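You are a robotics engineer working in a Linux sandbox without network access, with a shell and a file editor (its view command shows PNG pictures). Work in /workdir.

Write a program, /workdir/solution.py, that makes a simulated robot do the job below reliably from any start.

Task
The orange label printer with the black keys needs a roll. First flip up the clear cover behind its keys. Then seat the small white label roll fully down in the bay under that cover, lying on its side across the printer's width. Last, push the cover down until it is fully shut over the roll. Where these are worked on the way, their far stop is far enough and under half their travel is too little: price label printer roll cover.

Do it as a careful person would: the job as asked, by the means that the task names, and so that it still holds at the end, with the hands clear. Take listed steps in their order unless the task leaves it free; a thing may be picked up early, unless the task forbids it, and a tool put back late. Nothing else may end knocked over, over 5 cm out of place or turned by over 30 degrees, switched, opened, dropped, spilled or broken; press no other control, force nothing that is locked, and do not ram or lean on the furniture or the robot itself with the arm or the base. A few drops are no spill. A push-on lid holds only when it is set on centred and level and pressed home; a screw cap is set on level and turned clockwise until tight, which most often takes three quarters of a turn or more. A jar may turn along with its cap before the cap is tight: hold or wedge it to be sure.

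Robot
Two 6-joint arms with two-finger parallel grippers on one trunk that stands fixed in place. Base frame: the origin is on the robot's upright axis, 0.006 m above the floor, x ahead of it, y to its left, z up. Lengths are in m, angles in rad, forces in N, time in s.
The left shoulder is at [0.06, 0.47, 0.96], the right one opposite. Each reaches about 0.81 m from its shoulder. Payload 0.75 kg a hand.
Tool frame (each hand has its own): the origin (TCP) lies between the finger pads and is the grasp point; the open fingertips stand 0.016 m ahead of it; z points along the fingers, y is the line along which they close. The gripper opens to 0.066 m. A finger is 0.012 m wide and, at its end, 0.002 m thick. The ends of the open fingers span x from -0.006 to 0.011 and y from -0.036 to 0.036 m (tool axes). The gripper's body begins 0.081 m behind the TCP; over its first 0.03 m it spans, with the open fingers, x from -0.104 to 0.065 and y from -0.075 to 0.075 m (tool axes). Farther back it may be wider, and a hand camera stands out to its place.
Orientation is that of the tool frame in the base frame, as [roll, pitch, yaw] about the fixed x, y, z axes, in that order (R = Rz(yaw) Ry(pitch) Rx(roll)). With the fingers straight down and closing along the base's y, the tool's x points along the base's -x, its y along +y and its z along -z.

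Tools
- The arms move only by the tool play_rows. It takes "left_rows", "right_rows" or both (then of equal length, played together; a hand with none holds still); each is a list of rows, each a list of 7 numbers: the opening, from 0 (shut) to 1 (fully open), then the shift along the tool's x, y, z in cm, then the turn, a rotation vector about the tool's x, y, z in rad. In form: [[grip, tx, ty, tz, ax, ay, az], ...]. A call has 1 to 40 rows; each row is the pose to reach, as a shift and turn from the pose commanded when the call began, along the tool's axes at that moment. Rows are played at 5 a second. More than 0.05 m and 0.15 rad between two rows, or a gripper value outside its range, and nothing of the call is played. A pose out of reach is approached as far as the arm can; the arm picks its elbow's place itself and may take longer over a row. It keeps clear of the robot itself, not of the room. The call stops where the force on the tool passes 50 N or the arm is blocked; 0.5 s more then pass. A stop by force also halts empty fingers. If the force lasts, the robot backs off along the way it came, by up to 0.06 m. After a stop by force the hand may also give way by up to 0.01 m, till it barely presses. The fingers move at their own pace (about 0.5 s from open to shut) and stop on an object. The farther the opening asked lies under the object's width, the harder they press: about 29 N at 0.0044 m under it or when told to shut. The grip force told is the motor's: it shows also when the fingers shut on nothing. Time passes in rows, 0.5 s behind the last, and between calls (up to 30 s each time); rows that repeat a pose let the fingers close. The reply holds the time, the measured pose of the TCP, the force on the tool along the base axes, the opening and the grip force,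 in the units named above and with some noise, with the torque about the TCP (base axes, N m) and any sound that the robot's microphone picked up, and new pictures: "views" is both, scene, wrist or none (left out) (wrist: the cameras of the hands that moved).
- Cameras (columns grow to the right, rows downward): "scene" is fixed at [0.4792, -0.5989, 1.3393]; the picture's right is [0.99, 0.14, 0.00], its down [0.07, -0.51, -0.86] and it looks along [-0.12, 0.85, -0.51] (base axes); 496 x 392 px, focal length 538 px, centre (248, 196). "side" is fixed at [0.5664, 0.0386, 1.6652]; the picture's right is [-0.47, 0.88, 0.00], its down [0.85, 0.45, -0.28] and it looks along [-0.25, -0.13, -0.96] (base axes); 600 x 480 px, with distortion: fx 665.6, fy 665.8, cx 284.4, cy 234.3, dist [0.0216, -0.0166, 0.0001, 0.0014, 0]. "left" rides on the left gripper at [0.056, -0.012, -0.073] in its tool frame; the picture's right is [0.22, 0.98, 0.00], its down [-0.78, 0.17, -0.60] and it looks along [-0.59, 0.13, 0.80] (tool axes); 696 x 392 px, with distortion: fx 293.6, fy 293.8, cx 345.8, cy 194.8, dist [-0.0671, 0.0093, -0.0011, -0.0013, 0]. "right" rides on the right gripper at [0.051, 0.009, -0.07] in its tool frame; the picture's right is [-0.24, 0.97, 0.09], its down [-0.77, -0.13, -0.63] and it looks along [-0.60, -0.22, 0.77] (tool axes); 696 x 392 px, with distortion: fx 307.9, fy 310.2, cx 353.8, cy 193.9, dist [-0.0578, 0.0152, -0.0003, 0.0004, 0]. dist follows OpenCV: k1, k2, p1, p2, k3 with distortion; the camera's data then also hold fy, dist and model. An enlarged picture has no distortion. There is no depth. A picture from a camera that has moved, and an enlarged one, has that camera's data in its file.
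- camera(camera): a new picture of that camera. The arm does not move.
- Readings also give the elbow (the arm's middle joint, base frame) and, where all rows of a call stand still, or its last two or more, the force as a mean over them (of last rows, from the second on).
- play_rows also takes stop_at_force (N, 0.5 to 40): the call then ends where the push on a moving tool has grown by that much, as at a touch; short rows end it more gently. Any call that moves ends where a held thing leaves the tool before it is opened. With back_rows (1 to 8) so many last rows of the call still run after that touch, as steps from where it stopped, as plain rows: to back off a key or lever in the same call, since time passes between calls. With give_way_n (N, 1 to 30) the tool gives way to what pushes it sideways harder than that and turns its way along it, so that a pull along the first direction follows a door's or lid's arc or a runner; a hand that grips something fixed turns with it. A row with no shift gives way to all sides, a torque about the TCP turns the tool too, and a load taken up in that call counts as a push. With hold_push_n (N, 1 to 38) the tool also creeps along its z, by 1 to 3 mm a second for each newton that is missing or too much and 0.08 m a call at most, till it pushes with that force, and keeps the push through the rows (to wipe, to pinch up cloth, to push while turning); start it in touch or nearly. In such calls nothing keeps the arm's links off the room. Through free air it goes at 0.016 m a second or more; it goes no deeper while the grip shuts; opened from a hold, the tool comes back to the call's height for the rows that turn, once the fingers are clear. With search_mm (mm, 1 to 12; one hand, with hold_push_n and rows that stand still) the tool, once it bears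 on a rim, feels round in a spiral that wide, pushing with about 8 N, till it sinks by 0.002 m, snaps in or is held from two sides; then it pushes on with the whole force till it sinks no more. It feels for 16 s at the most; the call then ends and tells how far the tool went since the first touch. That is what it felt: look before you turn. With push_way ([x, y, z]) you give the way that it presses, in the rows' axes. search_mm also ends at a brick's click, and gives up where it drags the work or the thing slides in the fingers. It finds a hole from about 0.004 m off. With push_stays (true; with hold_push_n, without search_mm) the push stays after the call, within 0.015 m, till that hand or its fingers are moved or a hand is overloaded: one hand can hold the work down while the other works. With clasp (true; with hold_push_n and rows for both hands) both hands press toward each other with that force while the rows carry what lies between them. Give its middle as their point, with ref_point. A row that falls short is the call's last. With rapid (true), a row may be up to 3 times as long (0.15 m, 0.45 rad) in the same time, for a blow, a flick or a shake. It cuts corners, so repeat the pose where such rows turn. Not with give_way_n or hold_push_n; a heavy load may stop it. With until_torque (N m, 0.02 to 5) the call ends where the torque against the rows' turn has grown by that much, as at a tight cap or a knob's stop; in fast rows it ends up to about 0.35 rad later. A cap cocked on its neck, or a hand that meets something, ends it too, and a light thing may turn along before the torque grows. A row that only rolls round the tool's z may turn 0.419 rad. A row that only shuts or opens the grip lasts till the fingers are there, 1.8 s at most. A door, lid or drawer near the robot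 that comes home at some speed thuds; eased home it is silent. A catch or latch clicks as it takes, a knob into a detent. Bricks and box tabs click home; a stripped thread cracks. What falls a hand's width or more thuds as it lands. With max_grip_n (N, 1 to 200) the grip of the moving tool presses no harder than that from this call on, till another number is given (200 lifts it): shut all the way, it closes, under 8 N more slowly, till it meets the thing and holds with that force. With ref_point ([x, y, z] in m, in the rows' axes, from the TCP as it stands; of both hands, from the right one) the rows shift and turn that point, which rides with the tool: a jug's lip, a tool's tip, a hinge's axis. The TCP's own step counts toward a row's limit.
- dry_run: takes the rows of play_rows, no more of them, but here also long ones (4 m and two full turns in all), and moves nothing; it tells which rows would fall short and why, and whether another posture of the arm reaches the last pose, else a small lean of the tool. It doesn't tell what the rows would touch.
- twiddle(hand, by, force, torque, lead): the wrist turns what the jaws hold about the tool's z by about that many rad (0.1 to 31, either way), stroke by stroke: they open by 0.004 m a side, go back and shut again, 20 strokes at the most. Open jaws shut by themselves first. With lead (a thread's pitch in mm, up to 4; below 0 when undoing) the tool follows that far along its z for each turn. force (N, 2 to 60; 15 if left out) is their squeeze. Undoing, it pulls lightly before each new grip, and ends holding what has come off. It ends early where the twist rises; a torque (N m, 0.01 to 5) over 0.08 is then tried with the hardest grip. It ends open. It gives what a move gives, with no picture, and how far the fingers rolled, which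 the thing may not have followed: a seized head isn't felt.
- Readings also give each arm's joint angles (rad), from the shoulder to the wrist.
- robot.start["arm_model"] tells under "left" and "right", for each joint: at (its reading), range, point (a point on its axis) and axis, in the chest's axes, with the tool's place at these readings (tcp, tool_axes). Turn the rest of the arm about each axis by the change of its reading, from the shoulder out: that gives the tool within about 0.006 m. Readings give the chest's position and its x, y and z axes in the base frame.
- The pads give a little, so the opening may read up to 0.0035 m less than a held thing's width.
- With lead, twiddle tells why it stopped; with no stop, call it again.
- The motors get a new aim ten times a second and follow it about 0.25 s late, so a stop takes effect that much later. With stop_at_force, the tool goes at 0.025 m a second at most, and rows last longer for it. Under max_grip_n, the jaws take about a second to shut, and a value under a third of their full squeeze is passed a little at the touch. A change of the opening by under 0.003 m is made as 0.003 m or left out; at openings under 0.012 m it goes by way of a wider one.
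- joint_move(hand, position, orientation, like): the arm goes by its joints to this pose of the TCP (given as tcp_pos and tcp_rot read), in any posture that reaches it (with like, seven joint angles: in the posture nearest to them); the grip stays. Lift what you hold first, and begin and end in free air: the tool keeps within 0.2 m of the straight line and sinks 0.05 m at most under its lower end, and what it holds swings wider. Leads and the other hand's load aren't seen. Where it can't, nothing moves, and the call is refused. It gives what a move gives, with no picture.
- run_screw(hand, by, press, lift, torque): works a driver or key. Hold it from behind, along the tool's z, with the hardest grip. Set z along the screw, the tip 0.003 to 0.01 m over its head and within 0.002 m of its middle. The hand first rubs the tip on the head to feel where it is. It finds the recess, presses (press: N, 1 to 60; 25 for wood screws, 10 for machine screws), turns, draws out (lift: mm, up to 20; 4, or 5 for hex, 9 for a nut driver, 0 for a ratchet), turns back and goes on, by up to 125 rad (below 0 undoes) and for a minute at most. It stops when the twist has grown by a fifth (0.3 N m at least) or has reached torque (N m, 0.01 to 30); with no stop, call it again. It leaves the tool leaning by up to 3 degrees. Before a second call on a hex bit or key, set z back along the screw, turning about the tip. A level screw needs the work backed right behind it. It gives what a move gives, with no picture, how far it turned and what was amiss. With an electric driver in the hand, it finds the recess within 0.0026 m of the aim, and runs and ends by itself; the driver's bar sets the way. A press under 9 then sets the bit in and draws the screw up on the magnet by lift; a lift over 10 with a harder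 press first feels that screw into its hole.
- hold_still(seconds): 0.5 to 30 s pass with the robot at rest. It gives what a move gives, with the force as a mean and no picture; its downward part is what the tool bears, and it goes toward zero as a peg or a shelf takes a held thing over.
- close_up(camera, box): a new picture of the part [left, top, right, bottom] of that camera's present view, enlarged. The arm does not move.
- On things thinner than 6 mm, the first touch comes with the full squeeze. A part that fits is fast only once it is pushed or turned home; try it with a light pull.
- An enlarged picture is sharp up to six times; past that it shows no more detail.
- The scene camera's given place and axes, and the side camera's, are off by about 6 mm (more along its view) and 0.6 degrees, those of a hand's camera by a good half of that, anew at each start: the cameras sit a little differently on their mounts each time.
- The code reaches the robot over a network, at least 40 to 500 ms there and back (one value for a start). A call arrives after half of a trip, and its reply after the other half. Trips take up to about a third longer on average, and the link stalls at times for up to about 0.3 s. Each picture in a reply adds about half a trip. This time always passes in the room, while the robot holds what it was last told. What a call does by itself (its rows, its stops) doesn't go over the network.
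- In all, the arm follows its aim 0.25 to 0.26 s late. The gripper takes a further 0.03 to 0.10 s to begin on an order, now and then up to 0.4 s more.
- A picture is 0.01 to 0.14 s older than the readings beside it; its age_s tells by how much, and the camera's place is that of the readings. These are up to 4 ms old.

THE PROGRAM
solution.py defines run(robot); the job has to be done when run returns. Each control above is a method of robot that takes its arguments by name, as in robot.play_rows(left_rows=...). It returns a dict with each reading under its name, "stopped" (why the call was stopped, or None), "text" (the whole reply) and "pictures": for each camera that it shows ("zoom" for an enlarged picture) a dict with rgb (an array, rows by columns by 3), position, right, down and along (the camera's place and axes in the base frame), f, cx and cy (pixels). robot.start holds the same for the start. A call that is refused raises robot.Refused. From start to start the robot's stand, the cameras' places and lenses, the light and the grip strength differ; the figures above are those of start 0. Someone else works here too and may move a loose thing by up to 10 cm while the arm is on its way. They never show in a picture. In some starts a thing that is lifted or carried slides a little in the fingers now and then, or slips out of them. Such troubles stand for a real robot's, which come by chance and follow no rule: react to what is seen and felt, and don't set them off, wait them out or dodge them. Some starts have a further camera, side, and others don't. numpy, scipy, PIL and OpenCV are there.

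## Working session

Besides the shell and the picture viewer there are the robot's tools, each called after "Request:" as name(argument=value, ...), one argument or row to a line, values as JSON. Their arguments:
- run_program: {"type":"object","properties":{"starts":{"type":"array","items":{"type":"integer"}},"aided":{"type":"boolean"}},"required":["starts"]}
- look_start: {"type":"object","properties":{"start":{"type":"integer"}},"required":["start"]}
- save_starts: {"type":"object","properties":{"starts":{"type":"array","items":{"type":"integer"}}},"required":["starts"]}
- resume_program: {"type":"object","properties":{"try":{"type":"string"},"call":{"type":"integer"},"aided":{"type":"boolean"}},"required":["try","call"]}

Start 0 reads:
t: 0.0
left_tcp_pos: [0.2782, 0.0819, 1.0586]
left_tcp_rot: [3.131, -0.005, 3.142]
left_wrist_force: [0.6, -1.4, 0.3]
left_wrist_torque: [-0.02, 0.0, 0.03]
left_opening: 0.066
left_gripper_force: 0.1
left_joint angles: [1.058, 0.314, 0.0, 1.152, 0.0, 1.688, 1.058]
left_elbow: [0.1329, 0.3401, 1.2269]
right_tcp_pos: [0.2652, -0.1178, 1.099]
right_tcp_rot: [-3.13, -0.003, 3.142]
right_wrist_force: [-0.4, -1.0, -0.7]
right_wrist_torque: [0.05, 0.0, 0.03]
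right_opening: 0.066
right_gripper_force: 0.1
right_joint angles: [1.044, 0.19, 0.0, 1.196, -0.002, 1.768, 1.042]
right_elbow: [0.1178, -0.371, 1.2432]
chest position: [0.0, -0.0001, 0.96]
chest axes: [[1.0, 0.0, 0.0], [0.0, 1.0, 0.0], [0.0, 0.0, 1.0]]
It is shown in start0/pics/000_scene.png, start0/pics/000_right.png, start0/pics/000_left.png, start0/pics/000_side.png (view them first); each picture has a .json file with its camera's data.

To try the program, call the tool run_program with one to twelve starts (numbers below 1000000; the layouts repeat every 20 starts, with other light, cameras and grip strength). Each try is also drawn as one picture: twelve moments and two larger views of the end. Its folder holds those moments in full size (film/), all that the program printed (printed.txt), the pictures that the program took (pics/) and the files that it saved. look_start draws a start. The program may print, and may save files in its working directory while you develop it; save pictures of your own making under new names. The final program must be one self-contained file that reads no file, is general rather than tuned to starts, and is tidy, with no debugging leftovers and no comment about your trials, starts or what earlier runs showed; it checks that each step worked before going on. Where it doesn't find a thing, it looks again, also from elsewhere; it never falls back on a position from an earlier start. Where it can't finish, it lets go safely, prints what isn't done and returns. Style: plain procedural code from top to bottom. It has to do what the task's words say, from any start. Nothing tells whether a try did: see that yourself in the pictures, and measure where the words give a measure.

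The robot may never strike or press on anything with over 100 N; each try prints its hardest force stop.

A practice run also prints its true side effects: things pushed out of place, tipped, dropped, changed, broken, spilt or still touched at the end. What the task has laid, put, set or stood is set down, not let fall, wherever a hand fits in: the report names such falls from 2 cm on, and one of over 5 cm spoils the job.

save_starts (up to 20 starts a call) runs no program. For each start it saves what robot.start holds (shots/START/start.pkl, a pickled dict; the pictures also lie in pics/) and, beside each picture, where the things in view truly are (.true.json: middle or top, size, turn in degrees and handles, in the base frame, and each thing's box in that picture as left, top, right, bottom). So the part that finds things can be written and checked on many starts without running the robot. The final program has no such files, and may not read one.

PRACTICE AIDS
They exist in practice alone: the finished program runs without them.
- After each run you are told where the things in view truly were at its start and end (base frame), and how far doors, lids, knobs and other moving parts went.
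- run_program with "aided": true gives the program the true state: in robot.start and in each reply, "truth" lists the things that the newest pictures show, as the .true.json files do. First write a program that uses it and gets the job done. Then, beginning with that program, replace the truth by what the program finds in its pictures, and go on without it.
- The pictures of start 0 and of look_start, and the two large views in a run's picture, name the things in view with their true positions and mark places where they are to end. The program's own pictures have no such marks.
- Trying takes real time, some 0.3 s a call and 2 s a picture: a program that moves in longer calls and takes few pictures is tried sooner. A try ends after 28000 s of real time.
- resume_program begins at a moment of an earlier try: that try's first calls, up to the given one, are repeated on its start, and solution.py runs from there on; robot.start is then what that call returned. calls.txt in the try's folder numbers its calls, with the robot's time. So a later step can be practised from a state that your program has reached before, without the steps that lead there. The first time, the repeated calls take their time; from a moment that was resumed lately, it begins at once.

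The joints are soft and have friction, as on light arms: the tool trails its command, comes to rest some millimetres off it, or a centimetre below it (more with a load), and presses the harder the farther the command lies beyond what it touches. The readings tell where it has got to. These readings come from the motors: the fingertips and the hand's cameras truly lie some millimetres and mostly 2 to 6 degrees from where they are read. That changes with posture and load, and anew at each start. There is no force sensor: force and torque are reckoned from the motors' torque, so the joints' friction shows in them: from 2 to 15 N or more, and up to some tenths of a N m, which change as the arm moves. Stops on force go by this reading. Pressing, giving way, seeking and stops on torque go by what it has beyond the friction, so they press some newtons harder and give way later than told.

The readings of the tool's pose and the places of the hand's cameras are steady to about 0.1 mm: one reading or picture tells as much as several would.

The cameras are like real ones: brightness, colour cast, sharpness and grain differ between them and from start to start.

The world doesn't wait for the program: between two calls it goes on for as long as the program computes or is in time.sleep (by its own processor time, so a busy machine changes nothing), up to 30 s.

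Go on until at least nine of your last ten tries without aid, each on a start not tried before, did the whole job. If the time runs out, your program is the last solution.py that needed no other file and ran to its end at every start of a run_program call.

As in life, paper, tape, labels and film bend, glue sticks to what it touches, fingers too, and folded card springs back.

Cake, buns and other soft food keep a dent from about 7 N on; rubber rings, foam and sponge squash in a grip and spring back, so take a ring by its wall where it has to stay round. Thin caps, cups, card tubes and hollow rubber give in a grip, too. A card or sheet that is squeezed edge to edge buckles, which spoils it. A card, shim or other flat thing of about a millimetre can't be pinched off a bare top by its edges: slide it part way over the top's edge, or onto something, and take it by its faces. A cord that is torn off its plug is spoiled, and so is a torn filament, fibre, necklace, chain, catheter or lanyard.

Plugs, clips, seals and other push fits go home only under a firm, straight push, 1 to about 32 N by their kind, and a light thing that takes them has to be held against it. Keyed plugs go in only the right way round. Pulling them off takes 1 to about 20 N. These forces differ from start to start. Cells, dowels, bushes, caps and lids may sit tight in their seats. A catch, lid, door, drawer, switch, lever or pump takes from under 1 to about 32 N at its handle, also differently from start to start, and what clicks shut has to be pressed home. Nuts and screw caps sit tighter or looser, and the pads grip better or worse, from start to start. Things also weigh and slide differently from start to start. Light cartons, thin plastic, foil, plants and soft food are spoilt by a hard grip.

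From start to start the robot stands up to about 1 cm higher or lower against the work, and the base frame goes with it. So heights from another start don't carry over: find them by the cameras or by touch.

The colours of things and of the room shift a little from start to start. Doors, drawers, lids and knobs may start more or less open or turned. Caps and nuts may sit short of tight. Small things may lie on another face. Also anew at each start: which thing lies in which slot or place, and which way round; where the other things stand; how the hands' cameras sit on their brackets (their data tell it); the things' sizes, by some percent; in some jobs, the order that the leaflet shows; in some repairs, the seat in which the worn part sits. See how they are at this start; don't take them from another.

```bash
cd /workdir && ls -laR . | head -50 && cat start0/pics/*.json; nproc; python3 -c "import cv2, scipy, numpy; print(cv2.__version__, scipy.__version__, numpy.__version__)"; pip list 2>/dev/null
```

```text
.:
total 16
drwxr-xr-x  4 agent agent 4096 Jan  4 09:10 .
drwxr-xr-x 22 root  root  4096 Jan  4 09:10 ..
drwxr-xr-x  2 agent agent 4096 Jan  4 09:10 pics
drwxr-xr-x  3 agent agent 4096 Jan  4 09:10 start0

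./pics:
total 8
drwxr-xr-x 2 agent agent 4096 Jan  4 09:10 .
drwxr-xr-x 4 agent agent 4096 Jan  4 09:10 ..

./start0:
total 12
drwxr-xr-x 3 agent agent 4096 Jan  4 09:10 .
drwxr-xr-x 4 agent agent 4096 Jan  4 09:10 ..
drwxr-xr-x 2 agent agent 4096 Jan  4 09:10 pics

./start0/pics:
total 1564
drwxr-xr-x 2 agent agent   4096 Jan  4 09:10 .
drwxr-xr-x 3 agent agent   4096 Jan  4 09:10 ..
-rw-r--r-- 1 agent agent    277 Jan  1  1970 000_left.json
-rw-r--r-- 1 agent agent 387393 Jan  1  1970 000_left.png
-rw-r--r-- 1 agent agent    278 Jan  1  1970 000_right.json
-rw-r--r-- 1 agent agent 443855 Jan  1  1970 000_right.png
-rw-r--r-- 1 agent agent    198 Jan  1  1970 000_scene.json
-rw-r--r-- 1 agent agent 317010 Jan  1  1970 000_scene.png
-rw-r--r-- 1 agent agent    273 Jan  1  1970 000_side.json
-rw-r--r-- 1 agent agent 417906 Jan  1  1970 000_side.png
{"position": [0.2236, 0.0707, 1.1298], "right": [-0.2184, 0.9758, 0.0123], "down": [0.7839, 0.168, 0.5977], "along": [0.5812, 0.1402, -0.8016], "f": 293.6, "cx": 345.8, "cy": 194.8, "fy": 293.8, "dist": [-0.0671, 0.0093, -0.0011, -0.0013, 0], "model": "radial", "age_s": 0.032}{"position": [0.2148, -0.1065, 1.1681], "right": [0.236, 0.9663, -0.1029], "down": [0.7696, -0.1212, 0.627], "along": [0.5933, -0.2272, -0.7722], "f": 307.9, "cx": 353.8, "cy": 193.9, "fy": 310.2, "dist": [-0.0578, 0.0152, -0.0003, 0.0004, 0], "model": "radial", "age_s": 0.027}{"position": [0.4792, -0.5989, 1.3393], "right": [0.9904, 0.1379, 0.0], "down": [0.0704, -0.5059, -0.8597], "along": [-0.1186, 0.8515, -0.5108], "f": 538.5, "cx": 248.0, "cy": 196.0, "age_s": 0.064}{"position": [0.5664, 0.0386, 1.6652], "right": [-0.4719, 0.8817, 0.0], "down": [0.8464, 0.453, -0.2799], "along": [-0.2468, -0.1321, -0.96], "f": 665.6, "cx": 284.4, "cy": 234.3, "fy": 665.8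, "dist": [0.0216, -0.0166, 0.0001, 0.0014, 0], "model": "radial", "age_s": 0.107}2
4.12.0 1.16.1 2.3.5
```

View /workdir/start0/pics/000_scene.png

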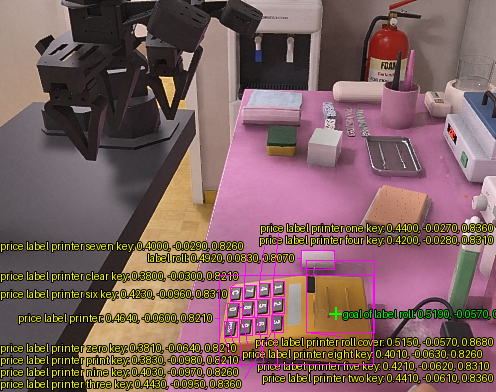

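View /workdir/start0/pics/000_right.png

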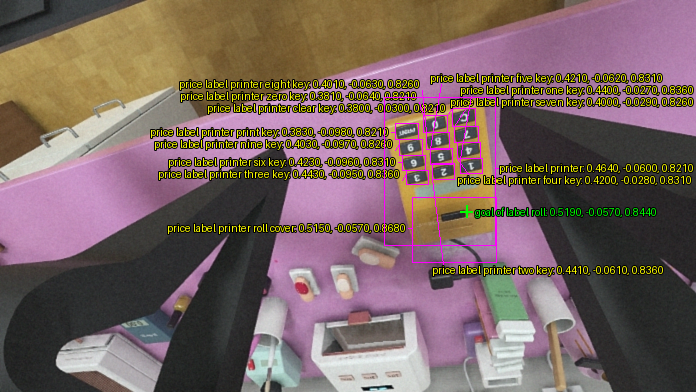

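View /workdir/start0/pics/000_left.png

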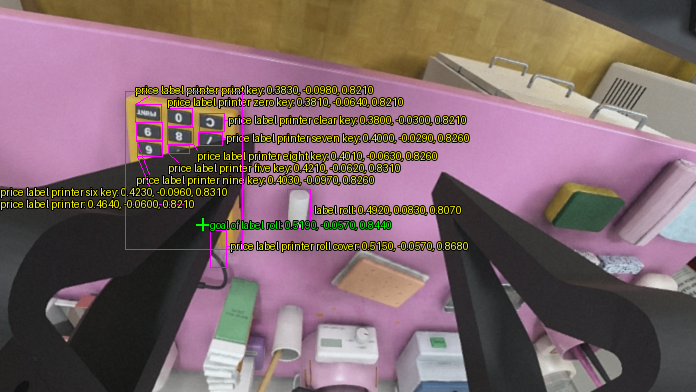

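View /workdir/start0/pics/000_side.png

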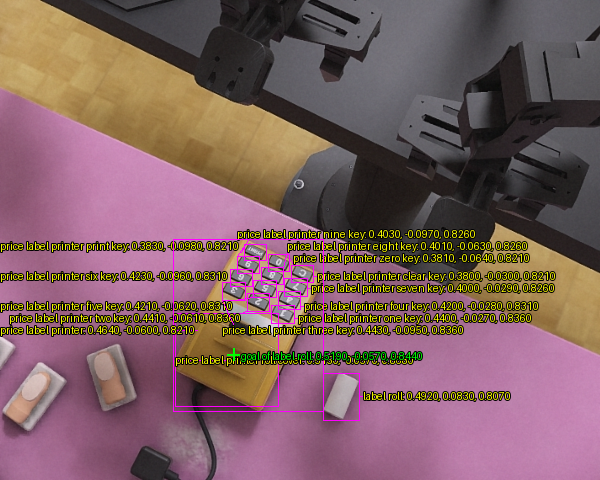

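Request:
save_starts(
  starts=[0,1,2,3,4,5,6,7,8,9,10,11,12,13,14,15,16,17,18,19],
)

```text
shots/0: start.pkl, pics/000_scene.true.json, pics/000_right.true.json, pics/000_left.true.json, pics/000_side.true.json
shots/1: start.pkl, pics/000_scene.true.json, pics/000_right.true.json, pics/000_left.true.json, pics/000_side.true.json
shots/2: start.pkl, pics/000_scene.true.json, pics/000_right.true.json, pics/000_left.true.json, pics/000_side.true.json
shots/3: start.pkl, pics/000_scene.true.json, pics/000_right.true.json, pics/000_left.true.json, pics/000_side.true.json
shots/4: start.pkl, pics/000_scene.true.json, pics/000_right.true.json, pics/000_left.true.json, pics/000_side.true.json
shots/5: start.pkl, pics/000_scene.true.json, pics/000_right.true.json, pics/000_left.true.json, pics/000_side.true.json
shots/6: start.pkl, pics/000_scene.true.json, pics/000_right.true.json, pics/000_left.true.json, pics/000_side.true.json
shots/7: start.pkl, pics/000_scene.true.json, pics/000_right.true.json, pics/000_left.true.json, pics/000_side.true.json
shots/8: start.pkl, pics/000_scene.true.json, pics/000_right.true.json, pics/000_left.true.json, pics/000_side.true.json
shots/9: start.pkl, pics/000_scene.true.json, pics/000_right.true.json, pics/000_left.true.json, pics/000_side.true.json
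shots/10: start.pkl, pics/000_scene.true.json, pics/000_right.true.json, pics/000_left.true.json, pics/000_side.true.json
shots/11: start.pkl, pics/000_scene.true.json, pics/000_right.true.json, pics/000_left.true.json, pics/000_side.true.json
shots/12: start.pkl, pics/000_scene.true.json, pics/000_right.true.json, pics/000_left.true.json, pics/000_side.true.json
shots/13: start.pkl, pics/000_scene.true.json, pics/000_right.true.json, pics/000_left.true.json, pics/000_side.true.json
shots/14: start.pkl, pics/000_scene.true.json, pics/000_right.true.json, pics/000_left.true.json, pics/000_side.true.json
shots/15: start.pkl, pics/000_scene.true.json, pics/000_right.true.json, pics/000_left.true.json, pics/000_side.true.json
shots/16: start.pkl, pics/000_scene.true.json, pics/000_right.true.json, pics/000_left.true.json, pics/000_side.true.json
shots/17: start.pkl, pics/000_scene.true.json, pics/000_right.true.json, pics/000_left.true.json, pics/000_side.true.json
shots/18: start.pkl, pics/000_scene.true.json, pics/000_right.true.json, pics/000_left.true.json, pics/000_side.true.json
shots/19: start.pkl, pics/000_scene.true.json, pics/000_right.true.json, pics/000_left.true.json, pics/000_side.true.json
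```

```bash
cd /workdir && ls shots/0/pics; cat shots/0/pics/000_side.true.json; echo; python3 -c "
import pickle
d=pickle.load(open('shots/0/start.pkl','rb'))
for k,v in d.items():
    if k=='pictures':
        for c,p in v.items(): print(c,{a:(b if a!='rgb' else b.shape) for a,b in p.items()})
    else: print(k,v)
"
```

```text
000_left.json
000_left.png
000_left.true.json
000_right.json
000_right.png
000_right.true.json
000_scene.json
000_scene.png
000_scene.true.json
000_side.json
000_side.png
000_side.true.json
{"time_s": 0.0, "things": [{"name": "price label printer roll cover", "centre": [0.515, -0.057, 0.868], "handles": [[0.481, -0.059, 0.874]], "moves": "turns", "axis": [-0.05, 1.0, 0.0], "pivot": [0.559, -0.055, 0.846], "now": -0.0, "shut_open": [0.0, 90.0], "box": [175, 313, 278, 406]}, {"name": "label roll", "centre": [0.492, 0.083, 0.807], "size": [0.027, 0.027, 0.05], "yaw": -87.0, "tilt": 90, "foot_top_z": [0.792, 0.823], "box": [323, 373, 359, 420]}, {"name": "label printer's roll bay", "top": [0.519, -0.057, 0.844], "size": [0.06, 0.032], "yaw": -87.0}, {"name": "price label printer clear key", "centre": [0.38, -0.03, 0.821], "handles": [[0.379, -0.03, 0.824]], "moves": "slides", "axis": [0.23, 0.01, -0.97], "now": -0.0, "shut_open": [0.0, 0.002], "box": [291, 265, 313, 282]}, {"name": "price label printer seven key", "centre": [0.4, -0.029, 0.826], "handles": [[0.399, -0.029, 0.828]], "moves": "slides", "axis": [0.23, 0.01, -0.97], "now": -0.0, "shut_open": [0.0, 0.002], "box": [284, 278, 307, 296]}, {"name": "price label printer four key", "centre": [0.42, -0.028, 0.831], "handles": [[0.419, -0.028, 0.833]], "moves": "slides", "axis": [0.23, 0.01, -0.97], "now": -0.0, "shut_open": [0.0, 0.002], "box": [278, 291, 300, 309]}, {"name": "price label printer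 one key", "centre": [0.44, -0.027, 0.836], "handles": [[0.439, -0.027, 0.838]], "moves": "slides", "axis": [0.23, 0.01, -0.97], "now": -0.0, "shut_open": [0.0, 0.002], "box": [271, 305, 294, 323]}, {"name": "price label printer zero key", "centre": [0.381, -0.064, 0.821], "handles": [[0.381, -0.064, 0.824]], "moves": "slides", "axis": [0.23, 0.01, -0.97], "now": -0.0, "shut_open": [0.0, 0.002], "box": [268, 254, 289, 271]}, {"name": "price label printer eight key", "centre": [0.401, -0.063, 0.826], "handles": [[0.401, -0.063, 0.828]], "moves": "slides", "axis": [0.23, 0.01, -0.97], "now": -0.0, "shut_open": [0.0, 0.002], "box": [261, 267, 283, 284]}, {"name": "price label printer print key", "centre": [0.383, -0.098, 0.821], "handles": [[0.383, -0.098, 0.824]], "moves": "slides", "axis": [0.23, 0.01, -0.97], "now": -0.0, "shut_open": [0.0, 0.002], "box": [244, 244, 266, 260]}, {"name": "price label printer five key", "centre": [0.421, -0.062, 0.831], "handles": [[0.421, -0.062, 0.833]], "moves": "slides", "axis": [0.23, 0.01, -0.97], "now": -0.0, "shut_open": [0.0, 0.002], "box": [253, 280, 276, 297]}, {"name": "price label printer nine key", "centre": [0.403, -0.097, 0.826], "handles": [[0.403, -0.097, 0.828]], "moves": "slides", "axis": [0.23, 0.01, -0.97], "now": -0.0, "shut_open": [0.0, 0.002], "box": [237, 256, 259, 273]}, {"name": "price label printer two key", "centre": [0.441, -0.061, 0.836], "handles": [[0.441, -0.061, 0.838]], "moves": "slides", "axis": [0.23, 0.01, -0.97], "now": -0.0, "shut_open": [0.0, 0.002], "box": [247, 293, 269, 311]}, {"name": "price label printer six key", "centre": [0.423, -0.096, 0.831], "handles": [[0.423, -0.096, 0.833]], "moves": "slides", "axis": [0.23, 0.01, -0.97], "now": -0.0, "shut_open": [0.0, 0.002], "box": [230, 269, 252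, 286]}, {"name": "price label printer three key", "centre": [0.443, -0.095, 0.836], "handles": [[0.443, -0.095, 0.838]], "moves": "slides", "axis": [0.23, 0.01, -0.97], "now": -0.0, "shut_open": [0.0, 0.002], "box": [222, 282, 245, 300]}, {"name": "price label printer", "centre": [0.464, -0.06, 0.821], "size": [0.12, 0.19, 0.055], "yaw": -87.0, "tilt": 0, "foot_top_z": [0.794, 0.849], "box": [173, 239, 323, 411]}]}
stopped None
text t: 0.0
left_tcp_pos: [0.2782, 0.0819, 1.0586]
left_tcp_rot: [3.131, -0.005, 3.142]
left_wrist_force: [0.6, -1.4, 0.3]
left_wrist_torque: [-0.02, 0.0, 0.03]
left_opening: 0.066
left_gripper_force: 0.1
left_joint angles: [1.058, 0.314, 0.0, 1.152, 0.0, 1.688, 1.058]
left_elbow: [0.1329, 0.3401, 1.2269]
right_tcp_pos: [0.2652, -0.1178, 1.099]
right_tcp_rot: [-3.13, -0.003, 3.142]
right_wrist_force: [-0.4, -1.0, -0.7]
right_wrist_torque: [0.05, 0.0, 0.03]
right_opening: 0.066
right_gripper_force: 0.1
right_joint angles: [1.044, 0.19, 0.0, 1.196, -0.002, 1.768, 1.042]
right_elbow: [0.1178, -0.371, 1.2432]
chest position: [0.0, -0.0001, 0.96]
chest axes: [[1.0, 0.0, 0.0], [0.0, 1.0, 0.0], [0.0, 0.0, 1.0]]
t 0.0
left_tcp_pos [0.2782, 0.0819, 1.0586]
left_tcp_rot [3.131, -0.005, 3.142]
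left_wrist_force [0.6, -1.4, 0.3]
left_wrist_torque [-0.02, 0.0, 0.03]
left_opening 0.066
left_gripper_force 0.1
left_joint angles [1.058, 0.314, 0.0, 1.152, 0.0, 1.688, 1.058]
left_elbow [0.1329, 0.3401, 1.2269]
right_tcp_pos [0.2652, -0.1178, 1.099]
right_tcp_rot [-3.13, -0.003, 3.142]
right_wrist_force [-0.4, -1.0, -0.7]
right_wrist_torque [0.05, 0.0, 0.03]
right_opening 0.066
right_gripper_force 0.1
right_joint angles [1.044, 0.19, 0.0, 1.196, -0.002, 1.768, 1.042]
right_elbow [0.1178, -0.371, 1.2432]
chest position [0.0, -0.0001, 0.96]
chest axes [[1.0, 0.0, 0.0], [0.0, 1.0, 0.0], [0.0, 0.0, 1.0]]
scene {'position': array([ 0.4792, -0.5989,  1.3393]), 'right': array([0.9904, 0.1379, 0.    ]), 'down': array([ 0.0704, -0.5059, -0.8597]), 'along': array([-0.1186,  0.8515, -0.5108]), 'f': 538.5, 'cx': 248.0, 'cy': 196.0, 'age_s': 0.064, 'rgb': (392, 496, 3)}
right {'position': array([ 0.2148, -0.1065,  1.1681]), 'right': array([ 0.236 ,  0.9663, -0.1029]), 'down': array([ 0.7696, -0.1212,  0.627 ]), 'along': array([ 0.5933, -0.2272, -0.7722]), 'f': 307.9, 'cx': 353.8, 'cy': 193.9, 'fy': 310.2, 'dist': array([-0.0578,  0.0152, -0.0003,  0.0004,  0.    ]), 'model': 'radial', 'age_s': 0.027, 'rgb': (392, 696, 3)}
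left {'position': array([0.2236, 0.0707, 1.1298]), 'right': array([-0.2184,  0.9758,  0.0123]), 'down': array([0.7839, 0.168 , 0.5977]), 'along': array([ 0.5812,  0.1402, -0.8016]), 'f': 293.6, 'cx': 345.8, 'cy': 194.8, 'fy': 293.8, 'dist': array([-0.0671,  0.0093, -0.0011, -0.0013,  0.    ]), 'model': 'radial', 'age_s': 0.032, 'rgb': (392, 696, 3)}
side {'position': array([0.5664, 0.0386, 1.6652]), 'right': array([-0.4719,  0.8817,  0.    ]), 'down': array([ 0.8464,  0.453 , -0.2799]), 'along': array([-0.2468, -0.1321, -0.96  ]), 'f': 665.6, 'cx': 284.4, 'cy': 234.3, 'fy': 665.8, 'dist': array([ 0.0216, -0.0166,  0.0001,  0.0014,  0.    ]), 'model': 'radial', 'age_s': 0.107, 'rgb': (480, 600, 3)}
arm_model {'left': {'at': [1.05854, 0.31451, 0.0, 1.15157, -0.00052, 1.68808, 1.05697], 'range': [[-3.05433, 3.05433], [-1.81514, 1.22173], [0.0, 0.0], [0.03491, 3.10669], [-3.05433, 3.05433], [-1.8326, 2.19911], [-3.05433, 3.05433]], 'point': [[0.06, 0.47, -0.0481], [0.06, 0.47, 0.0], [0.06, 0.47, 0.0], [0.1332, 0.3398, 0.2669], [0.2307, 0.1664, 0.2878], [0.2795, 0.0797, 0.2982], [0.2789, 0.0809, 0.1935]], 'axis': [[0.0, 0.0, -1.0], [0.8716, 0.4902, 0.0], [0.0, 0.0, 0.0], [0.8716, 0.4902, 0.0], [-0.4875, 0.8669, -0.1045], [0.8716, 0.4902, 0.0005], [0.0057, -0.0112, 0.9999]], 'slides': [False, False, False, False, False, False, False], 'tcp': [0.2784, 0.082, 0.0985], 'tool_axes': [[-1.0, 0.0007, 0.0049], [0.0008, 0.9999, 0.0112], [-0.0049, 0.0112, -0.9999]]}, 'right': {'at': [1.04388, 0.18989, 0.0, 1.1952, -0.00175, 1.76872, 1.04283], 'range': [[-3.05433, 3.05433], [-1.81514, 1.22173], [0.0, 0.0], [0.03491, 3.10669], [-3.05433, 3.05433], [-1.8326, 2.19911], [-3.05433, 3.05433]], 'point': [[0.06, -0.47, -0.048], [0.06, -0.47, 0.0], [0.06, -0.47, 0.0], [0.1179, -0.3705, 0.2834],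 [0.2167, -0.2006, 0.3203], [0.2661, -0.1157, 0.3388], [0.2656, -0.1168, 0.234]], 'axis': [[0.0, 0.0, 1.0], [-0.8644, 0.5028, 0.0], [0.0, 0.0, 0.0], [-0.8644, 0.5028, 0.0], [0.4942, 0.8495, 0.1847], [-0.8642, 0.5031, -0.0017], [-0.0046, -0.0114, -0.9999]], 'slides': [False, False, False, False, False, False, False], 'tcp': [0.2653, -0.1179, 0.139], 'tool_axes': [[-1.0, 0.0, 0.0038], [0.0, 0.9999, -0.0114], [-0.0038, -0.0114, -0.9999]]}}
```

```bash
cd /workdir && mkdir -p w && cat > w/common.py <<'E'
import pickle, json, glob, numpy as np, cv2
def load(s):
    return pickle.load(open(f'/workdir/shots/{s}/start.pkl','rb'))
def truth(s):
    T={}
    for f in glob.glob(f'/workdir/shots/{s}/pics/*.true.json'):
        for t in json.load(open(f))['things']:
            T[t['name']]=t
    return T
E
cd w; python3 -c "
from common import *
for s in range(20):
    d=load(s);T=truth(s)
    print(s,[k for k in d if isinstance(d[k],dict)], d['left_tcp_pos'],d['right_tcp_pos'], d['chest position'])
    for n in T:
        if 'key' in n: continue
        print('    ',{k:v for k,v in T[n].items() if k not in('box','moves','shut_open')})
for cam in ['scene','side','left','right']:
    ims=[]
    for s in range(20):
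        d=load(s)
        P=d.get('pictures',d)
        im=P[cam]['rgb'][:,:,::-1].copy() if cam in P else np.zeros((392,496,3),np.uint8)
        im=cv2.resize(im,(496,392) if cam in('scene','side') else (522,294),interpolation=cv2.INTER_AREA)
        cv2.putText(im,str(s),(5,25),0,1,(0,255,255),2)
        ims.append(im)
    cv2.imwrite(f'm_{cam}.png',np.vstack([np.hstack(ims[i:i+4]) for i in range(0,20,4)]))
"
```

```text
0 ['pictures', 'arm_model'] [0.2782, 0.0819, 1.0586] [0.2652, -0.1178, 1.099] [0.0, -0.0001, 0.96]
     {'name': 'price label printer roll cover', 'centre': [0.515, -0.057, 0.868], 'handles': [[0.481, -0.059, 0.874]], 'axis': [-0.05, 1.0, 0.0], 'pivot': [0.559, -0.055, 0.846], 'now': -0.0}
     {'name': 'label roll', 'centre': [0.492, 0.083, 0.807], 'size': [0.027, 0.027, 0.05], 'yaw': -87.0, 'tilt': 90, 'foot_top_z': [0.792, 0.823]}
     {'name': "label printer's roll bay", 'top': [0.519, -0.057, 0.844], 'size': [0.06, 0.032], 'yaw': -87.0}
     {'name': 'price label printer', 'centre': [0.464, -0.06, 0.821], 'size': [0.12, 0.19, 0.055], 'yaw': -87.0, 'tilt': 0, 'foot_top_z': [0.794, 0.849]}
1 ['pictures', 'arm_model'] [0.268, 0.1112, 1.0828] [0.2725, -0.1006, 1.0774] [0.0002, 0.0, 0.9601]
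     {'name': 'price label printer roll cover', 'centre': [0.474, -0.037, 0.878], 'handles': [[0.441, -0.04, 0.885]], 'axis': [-0.1, 0.99, 0.0], 'pivot': [0.519, -0.032, 0.856], 'now': -0.0}
     {'name': 'label roll', 'centre': [0.444, 0.102, 0.818], 'size': [0.027, 0.027, 0.05], 'yaw': -84.0, 'tilt': 90, 'foot_top_z': [0.802, 0.833]}
     {'name': "label printer's roll bay", 'top': [0.479, -0.036, 0.854], 'size': [0.06, 0.032], 'yaw': -84.0}
     {'name': 'price label printer', 'centre': [0.424, -0.042, 0.832], 'size': [0.12, 0.19, 0.055], 'yaw': -84.0, 'tilt': 0, 'foot_top_z': [0.804, 0.859]}
2 ['pictures', 'arm_model'] [0.313, 0.1653, 1.0738] [0.2785, -0.0816, 1.0829] [-0.0, 0.0, 0.96]
     {'name': 'price label printer roll cover', 'centre': [0.488, -0.014, 0.878], 'handles': [[0.454, -0.014, 0.885]], 'axis': [0.0, 1.0, 0.0], 'pivot': [0.532, -0.014, 0.857], 'now': -0.0}
     {'name': 'label roll', 'centre': [0.472, 0.127, 0.818], 'size': [0.027, 0.027, 0.05], 'yaw': -90.0, 'tilt': 90, 'foot_top_z': [0.802, 0.833]}
     {'name': "label printer's roll bay", 'top': [0.492, -0.014, 0.855], 'size': [0.06, 0.032], 'yaw': -90.0}
     {'name': 'price label printer', 'centre': [0.437, -0.014, 0.832], 'size': [0.12, 0.19, 0.055], 'yaw': -90.0, 'tilt': 0, 'foot_top_z': [0.805, 0.86]}
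3 ['pictures', 'arm_model'] [0.2657, 0.1175, 1.0657] [0.3358, -0.1104, 1.0305] [0.0001, -0.0, 0.96]
     {'name': 'price label printer roll cover', 'centre': [0.518, -0.008, 0.864], 'handles': [[0.484, -0.011, 0.871]], 'axis': [-0.1, 1.0, 0.0], 'pivot': [0.562, -0.004, 0.842], 'now': -0.0}
     {'name': 'label roll', 'centre': [0.488, 0.131, 0.804], 'size': [0.027, 0.027, 0.05], 'yaw': -84.0, 'tilt': 90, 'foot_top_z': [0.788, 0.819]}
     {'name': "label printer's roll bay", 'top': [0.522, -0.007, 0.84], 'size': [0.06, 0.032], 'yaw': -85.0}
     {'name': 'price label printer', 'centre': [0.467, -0.013, 0.818], 'size': [0.12, 0.19, 0.055], 'yaw': -85.0, 'tilt': 0, 'foot_top_z': [0.79, 0.845]}
4 ['pictures', 'arm_model'] [0.3149, 0.1622, 1.033] [0.3354, -0.1135, 1.0326] [0.0, 0.0001, 0.96]
     {'name': 'price label printer roll cover', 'centre': [0.459, 0.005, 0.867], 'handles': [[0.425, 0.002, 0.874]], 'axis': [-0.07, 1.0, 0.0], 'pivot': [0.503, 0.008, 0.845], 'now': -0.0}
     {'name': 'label roll', 'centre': [0.433, 0.144, 0.807], 'size': [0.027, 0.027, 0.05], 'yaw': -86.0, 'tilt': 90, 'foot_top_z': [0.791, 0.822]}
     {'name': "label printer's roll bay", 'top': [0.463, 0.005, 0.843], 'size': [0.06, 0.032], 'yaw': -86.0}
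     {'name': 'price label printer', 'centre': [0.408, 0.001, 0.821], 'size': [0.12, 0.19, 0.055], 'yaw': -86.0, 'tilt': 0, 'foot_top_z': [0.793, 0.848]}
5 ['pictures', 'arm_model'] [0.3216, 0.1483, 1.031] [0.3198, -0.152, 1.0308] [0.0002, 0.0001, 0.9601]
     {'name': 'price label printer roll cover', 'centre': [0.478, -0.049, 0.865], 'handles': [[0.444, -0.051, 0.872]], 'axis': [-0.05, 1.0, 0.0], 'pivot': [0.522, -0.047, 0.843], 'now': -0.0}
     {'name': 'label roll', 'centre': [0.455, 0.091, 0.805], 'size': [0.027, 0.027, 0.05], 'yaw': -87.0, 'tilt': 90, 'foot_top_z': [0.789, 0.82]}
     {'name': "label printer's roll bay", 'top': [0.482, -0.049, 0.841], 'size': [0.06, 0.032], 'yaw': -87.0}
     {'name': 'price label printer', 'centre': [0.427, -0.052, 0.819], 'size': [0.12, 0.19, 0.055], 'yaw': -87.0, 'tilt': 0, 'foot_top_z': [0.791, 0.846]}
6 ['pictures', 'arm_model'] [0.2799, 0.078, 1.0915] [0.3504, -0.2289, 1.0647] [0.0001, -0.0002, 0.96]
     {'name': 'price label printer roll cover', 'centre': [0.457, -0.109, 0.87], 'handles': [[0.424, -0.106, 0.877]], 'axis': [0.11, 0.99, 0.0], 'pivot': [0.501, -0.114, 0.849], 'now': -0.0}
     {'name': 'label roll', 'centre': [0.458, 0.033, 0.81], 'size': [0.027, 0.027, 0.05], 'yaw': -96.0, 'tilt': 90, 'foot_top_z': [0.795, 0.826]}
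     {'name': "label printer's roll bay", 'top': [0.462, -0.11, 0.847], 'size': [0.06, 0.032], 'yaw': -97.0}
     {'name': 'price label printer', 'centre': [0.407, -0.104, 0.824], 'size': [0.12, 0.19, 0.055], 'yaw': -97.0, 'tilt': 0, 'foot_top_z': [0.797, 0.852]}
7 ['pictures', 'arm_model'] [0.2743, 0.094, 1.0693] [0.3159, -0.1593, 1.0358] [-0.0001, 0.0002, 0.96]
     {'name': 'price label printer roll cover', 'centre': [0.527, -0.067, 0.869], 'handles': [[0.493, -0.07, 0.876]], 'axis': [-0.07, 1.0, 0.0], 'pivot': [0.571, -0.064, 0.847], 'now': -0.0}
     {'name': 'label roll', 'centre': [0.501, 0.072, 0.809], 'size': [0.027, 0.027, 0.05], 'yaw': -86.0, 'tilt': 90, 'foot_top_z': [0.793, 0.824]}
     {'name': "label printer's roll bay", 'top': [0.531, -0.067, 0.845], 'size': [0.06, 0.032], 'yaw': -86.0}
     {'name': 'price label printer', 'centre': [0.476, -0.071, 0.823], 'size': [0.12, 0.19, 0.055], 'yaw': -86.0, 'tilt': 0, 'foot_top_z': [0.795, 0.85]}
8 ['pictures', 'arm_model'] [0.2624, 0.1237, 1.0703] [0.3303, -0.1289, 1.0401] [-0.0001, 0.0002, 0.9601]
     {'name': 'price label printer roll cover', 'centre': [0.513, -0.059, 0.874], 'handles': [[0.479, -0.059, 0.881]], 'axis': [-0.01, 1.0, 0.0], 'pivot': [0.557, -0.059, 0.852], 'now': -0.0}
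     {'name': 'label roll', 'centre': [0.496, 0.082, 0.814], 'size': [0.027, 0.027, 0.05], 'yaw': -89.0, 'tilt': 90, 'foot_top_z': [0.798, 0.829]}
     {'name': "label printer's roll bay", 'top': [0.517, -0.059, 0.85], 'size': [0.06, 0.032], 'yaw': -89.0}
     {'name': 'price label printer', 'centre': [0.462, -0.059, 0.828], 'size': [0.12, 0.19, 0.055], 'yaw': -89.0, 'tilt': 0, 'foot_top_z': [0.8, 0.855]}
9 ['pictures', 'arm_model'] [0.3403, 0.0986, 1.0467] [0.3633, -0.2067, 1.0479] [0.0, -0.0001, 0.9599]
     {'name': 'price label printer roll cover', 'centre': [0.476, -0.102, 0.881], 'handles': [[0.442, -0.1, 0.888]], 'axis': [0.07, 1.0, 0.0], 'pivot': [0.52, -0.105, 0.86], 'now': -0.0}
     {'name': 'label roll', 'centre': [0.469, 0.04, 0.821], 'size': [0.027, 0.027, 0.05], 'yaw': -94.0, 'tilt': 90, 'foot_top_z': [0.805, 0.836]}
     {'name': "label printer's roll bay", 'top': [0.48, -0.102, 0.858], 'size': [0.06, 0.032], 'yaw': -94.0}
     {'name': 'price label printer', 'centre': [0.425, -0.099, 0.835], 'size': [0.12, 0.19, 0.055], 'yaw': -94.0, 'tilt': 0, 'foot_top_z': [0.808, 0.863]}
10 ['pictures', 'arm_model'] [0.3281, 0.1353, 1.041] [0.3275, -0.1344, 1.0396] [-0.0001, 0.0, 0.9599]
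     {'name': 'price label printer roll cover', 'centre': [0.472, -0.051, 0.874], 'handles': [[0.439, -0.047, 0.881]], 'axis': [0.1, 0.99, 0.0], 'pivot': [0.516, -0.055, 0.852], 'now': -0.0}
     {'name': 'label roll', 'centre': [0.471, 0.091, 0.814], 'size': [0.027, 0.027, 0.05], 'yaw': -96.0, 'tilt': 90, 'foot_top_z': [0.798, 0.829]}
     {'name': "label printer's roll bay", 'top': [0.477, -0.051, 0.85], 'size': [0.06, 0.032], 'yaw': -96.0}
     {'name': 'price label printer', 'centre': [0.422, -0.045, 0.828], 'size': [0.12, 0.19, 0.055], 'yaw': -96.0, 'tilt': 0, 'foot_top_z': [0.8, 0.855]}
11 ['pictures', 'arm_model'] [0.2595, 0.1294, 1.1064] [0.2704, -0.1057, 1.0679] [-0.0, -0.0002, 0.9602]
     {'name': 'price label printer roll cover', 'centre': [0.45, 0.005, 0.875], 'handles': [[0.416, 0.004, 0.882]], 'axis': [-0.03, 1.0, 0.0], 'pivot': [0.494, 0.007, 0.853], 'now': -0.0}
     {'name': 'label roll', 'centre': [0.43, 0.146, 0.815], 'size': [0.027, 0.027, 0.05], 'yaw': -88.0, 'tilt': 90, 'foot_top_z': [0.799, 0.83]}
     {'name': "label printer's roll bay", 'top': [0.454, 0.006, 0.851], 'size': [0.06, 0.032], 'yaw': -88.0}
     {'name': 'price label printer', 'centre': [0.399, 0.004, 0.829], 'size': [0.12, 0.19, 0.055], 'yaw': -88.0, 'tilt': 0, 'foot_top_z': [0.801, 0.856]}
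12 ['pictures', 'arm_model'] [0.3381, 0.1044, 1.0445] [0.3865, -0.2584, 1.0456] [-0.0, 0.0, 0.9599]
     {'name': 'price label printer roll cover', 'centre': [0.48, -0.079, 0.879], 'handles': [[0.447, -0.076, 0.886]], 'axis': [0.11, 0.99, 0.0], 'pivot': [0.524, -0.084, 0.857], 'now': -0.0}
     {'name': 'label roll', 'centre': [0.479, 0.063, 0.818], 'size': [0.027, 0.027, 0.05], 'yaw': -96.0, 'tilt': 90, 'foot_top_z': [0.803, 0.834]}
     {'name': "label printer's roll bay", 'top': [0.484, -0.08, 0.855], 'size': [0.06, 0.032], 'yaw': -96.0}
     {'name': 'left practice nail', 'centre': [0.546, -0.206, 0.821], 'size': [0.044, 0.074, 0.032], 'yaw': -92.0, 'tilt': 0, 'foot_top_z': [0.805, 0.837]}
13 ['pictures', 'arm_model'] [0.2749, 0.0909, 1.0649] [0.2985, -0.191, 1.0912] [-0.0002, -0.0, 0.96]
     {'name': 'price label printer roll cover', 'centre': [0.431, -0.072, 0.87], 'handles': [[0.398, -0.074, 0.877]], 'axis': [-0.05, 1.0, 0.0], 'pivot': [0.476, -0.07, 0.848], 'now': -0.0}
     {'name': 'label roll', 'centre': [0.408, 0.068, 0.81], 'size': [0.027, 0.027, 0.05], 'yaw': -87.0, 'tilt': 90, 'foot_top_z': [0.794, 0.825]}
     {'name': "label printer's roll bay", 'top': [0.436, -0.072, 0.846], 'size': [0.06, 0.032], 'yaw': -87.0}
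     {'name': 'price label printer', 'centre': [0.381, -0.075, 0.824], 'size': [0.12, 0.19, 0.055], 'yaw': -87.0, 'tilt': 0, 'foot_top_z': [0.796, 0.851]}
14 ['pictures', 'arm_model'] [0.287, 0.046, 1.0903] [0.3313, -0.2561, 1.0901] [0.0002, -0.0, 0.9601]
     {'name': 'price label printer roll cover', 'centre': [0.5, -0.118, 0.866], 'handles': [[0.466, -0.115, 0.873]], 'axis': [0.09, 1.0, 0.0], 'pivot': [0.544, -0.122, 0.844], 'now': -0.0}
     {'name': 'label roll', 'centre': [0.496, 0.024, 0.806], 'size': [0.027, 0.027, 0.05], 'yaw': -95.0, 'tilt': 90, 'foot_top_z': [0.79, 0.821]}
     {'name': "label printer's roll bay", 'top': [0.504, -0.119, 0.842], 'size': [0.06, 0.032], 'yaw': -95.0}
     {'name': 'price label printer', 'centre': [0.449, -0.114, 0.82], 'size': [0.12, 0.19, 0.055], 'yaw': -95.0, 'tilt': 0, 'foot_top_z': [0.792, 0.847]}
15 ['pictures', 'arm_model'] [0.2731, 0.1006, 1.0993] [0.3659, -0.2027, 1.034] [0.0, -0.0001, 0.9599]
     {'name': 'price label printer roll cover', 'centre': [0.438, -0.051, 0.868], 'handles': [[0.404, -0.049, 0.874]], 'axis': [0.04, 1.0, 0.0], 'pivot': [0.482, -0.053, 0.846], 'now': -0.0}
     {'name': 'label roll', 'centre': [0.428, 0.091, 0.807], 'size': [0.027, 0.027, 0.05], 'yaw': -92.0, 'tilt': 90, 'foot_top_z': [0.792, 0.823]}
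     {'name': "label printer's roll bay", 'top': [0.442, -0.051, 0.844], 'size': [0.06, 0.032], 'yaw': -92.0}
     {'name': 'price label printer', 'centre': [0.387, -0.049, 0.821], 'size': [0.12, 0.19, 0.055], 'yaw': -92.0, 'tilt': 0, 'foot_top_z': [0.794, 0.849]}
     {'name': 'red practice nail', 'centre': [0.497, -0.325, 0.81], 'size': [0.044, 0.074, 0.032], 'yaw': -123.0, 'tilt': 0, 'foot_top_z': [0.794, 0.826]}
16 ['pictures', 'arm_model'] [0.2647, 0.1207, 1.0902] [0.2734, -0.0972, 1.0877] [0.0001, -0.0001, 0.9599]
     {'name': 'price label printer roll cover', 'centre': [0.487, -0.016, 0.867], 'handles': [[0.454, -0.017, 0.874]], 'axis': [-0.03, 1.0, 0.0], 'pivot': [0.532, -0.015, 0.845], 'now': -0.0}
     {'name': 'label roll', 'centre': [0.468, 0.125, 0.807], 'size': [0.027, 0.027, 0.05], 'yaw': -88.0, 'tilt': 90, 'foot_top_z': [0.791, 0.822]}
     {'name': "label printer's roll bay", 'top': [0.492, -0.016, 0.843], 'size': [0.06, 0.032], 'yaw': -88.0}
     {'name': 'price label printer', 'centre': [0.437, -0.017, 0.821], 'size': [0.12, 0.19, 0.055], 'yaw': -88.0, 'tilt': 0, 'foot_top_z': [0.793, 0.848]}
17 ['pictures', 'arm_model'] [0.2826, 0.0678, 1.0841] [0.3268, -0.1365, 1.044] [-0.0, -0.0002, 0.9598]
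     {'name': 'price label printer roll cover', 'centre': [0.428, -0.063, 0.878], 'handles': [[0.395, -0.061, 0.884]], 'axis': [0.05, 1.0, 0.0], 'pivot': [0.473, -0.065, 0.856], 'now': -0.0}
     {'name': 'label roll', 'centre': [0.42, 0.079, 0.817], 'size': [0.027, 0.027, 0.05], 'yaw': -93.0, 'tilt': 90, 'foot_top_z': [0.802, 0.833]}
     {'name': "label printer's roll bay", 'top': [0.433, -0.063, 0.854], 'size': [0.06, 0.032], 'yaw': -93.0}
     {'name': 'price label printer', 'centre': [0.378, -0.06, 0.831], 'size': [0.12, 0.19, 0.055], 'yaw': -93.0, 'tilt': 0, 'foot_top_z': [0.804, 0.859]}
18 ['pictures', 'arm_model'] [0.2672, 0.114, 1.0685] [0.3327, -0.1215, 1.0319] [-0.0001, 0.0, 0.9601]
     {'name': 'price label printer roll cover', 'centre': [0.483, -0.033, 0.866], 'handles': [[0.45, -0.034, 0.873]], 'axis': [-0.01, 1.0, 0.0], 'pivot': [0.528, -0.033, 0.844], 'now': -0.0}
     {'name': 'label roll', 'centre': [0.466, 0.108, 0.806], 'size': [0.027, 0.027, 0.05], 'yaw': -89.0, 'tilt': 90, 'foot_top_z': [0.79, 0.821]}
     {'name': "label printer's roll bay", 'top': [0.488, -0.033, 0.842], 'size': [0.06, 0.032], 'yaw': -89.0}
     {'name': 'price label printer', 'centre': [0.433, -0.034, 0.82], 'size': [0.12, 0.19, 0.055], 'yaw': -89.0, 'tilt': 0, 'foot_top_z': [0.792, 0.847]}
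19 ['pictures', 'arm_model'] [0.3202, 0.152, 1.0446] [0.3258, -0.1383, 1.0444] [0.0002, 0.0002, 0.9602]
     {'name': 'price label printer roll cover', 'centre': [0.47, -0.019, 0.878], 'handles': [[0.436, -0.02, 0.885]], 'axis': [-0.02, 1.0, 0.0], 'pivot': [0.514, -0.018, 0.856], 'now': -0.0}
     {'name': 'label roll', 'centre': [0.451, 0.122, 0.818], 'size': [0.027, 0.027, 0.05], 'yaw': -88.0, 'tilt': 90, 'foot_top_z': [0.802, 0.833]}
     {'name': "label printer's roll bay", 'top': [0.474, -0.019, 0.854], 'size': [0.06, 0.032], 'yaw': -89.0}
     {'name': 'price label printer', 'centre': [0.419, -0.02, 0.832], 'size': [0.12, 0.19, 0.055], 'yaw': -89.0, 'tilt': 0, 'foot_top_z': [0.804, 0.859]}
```

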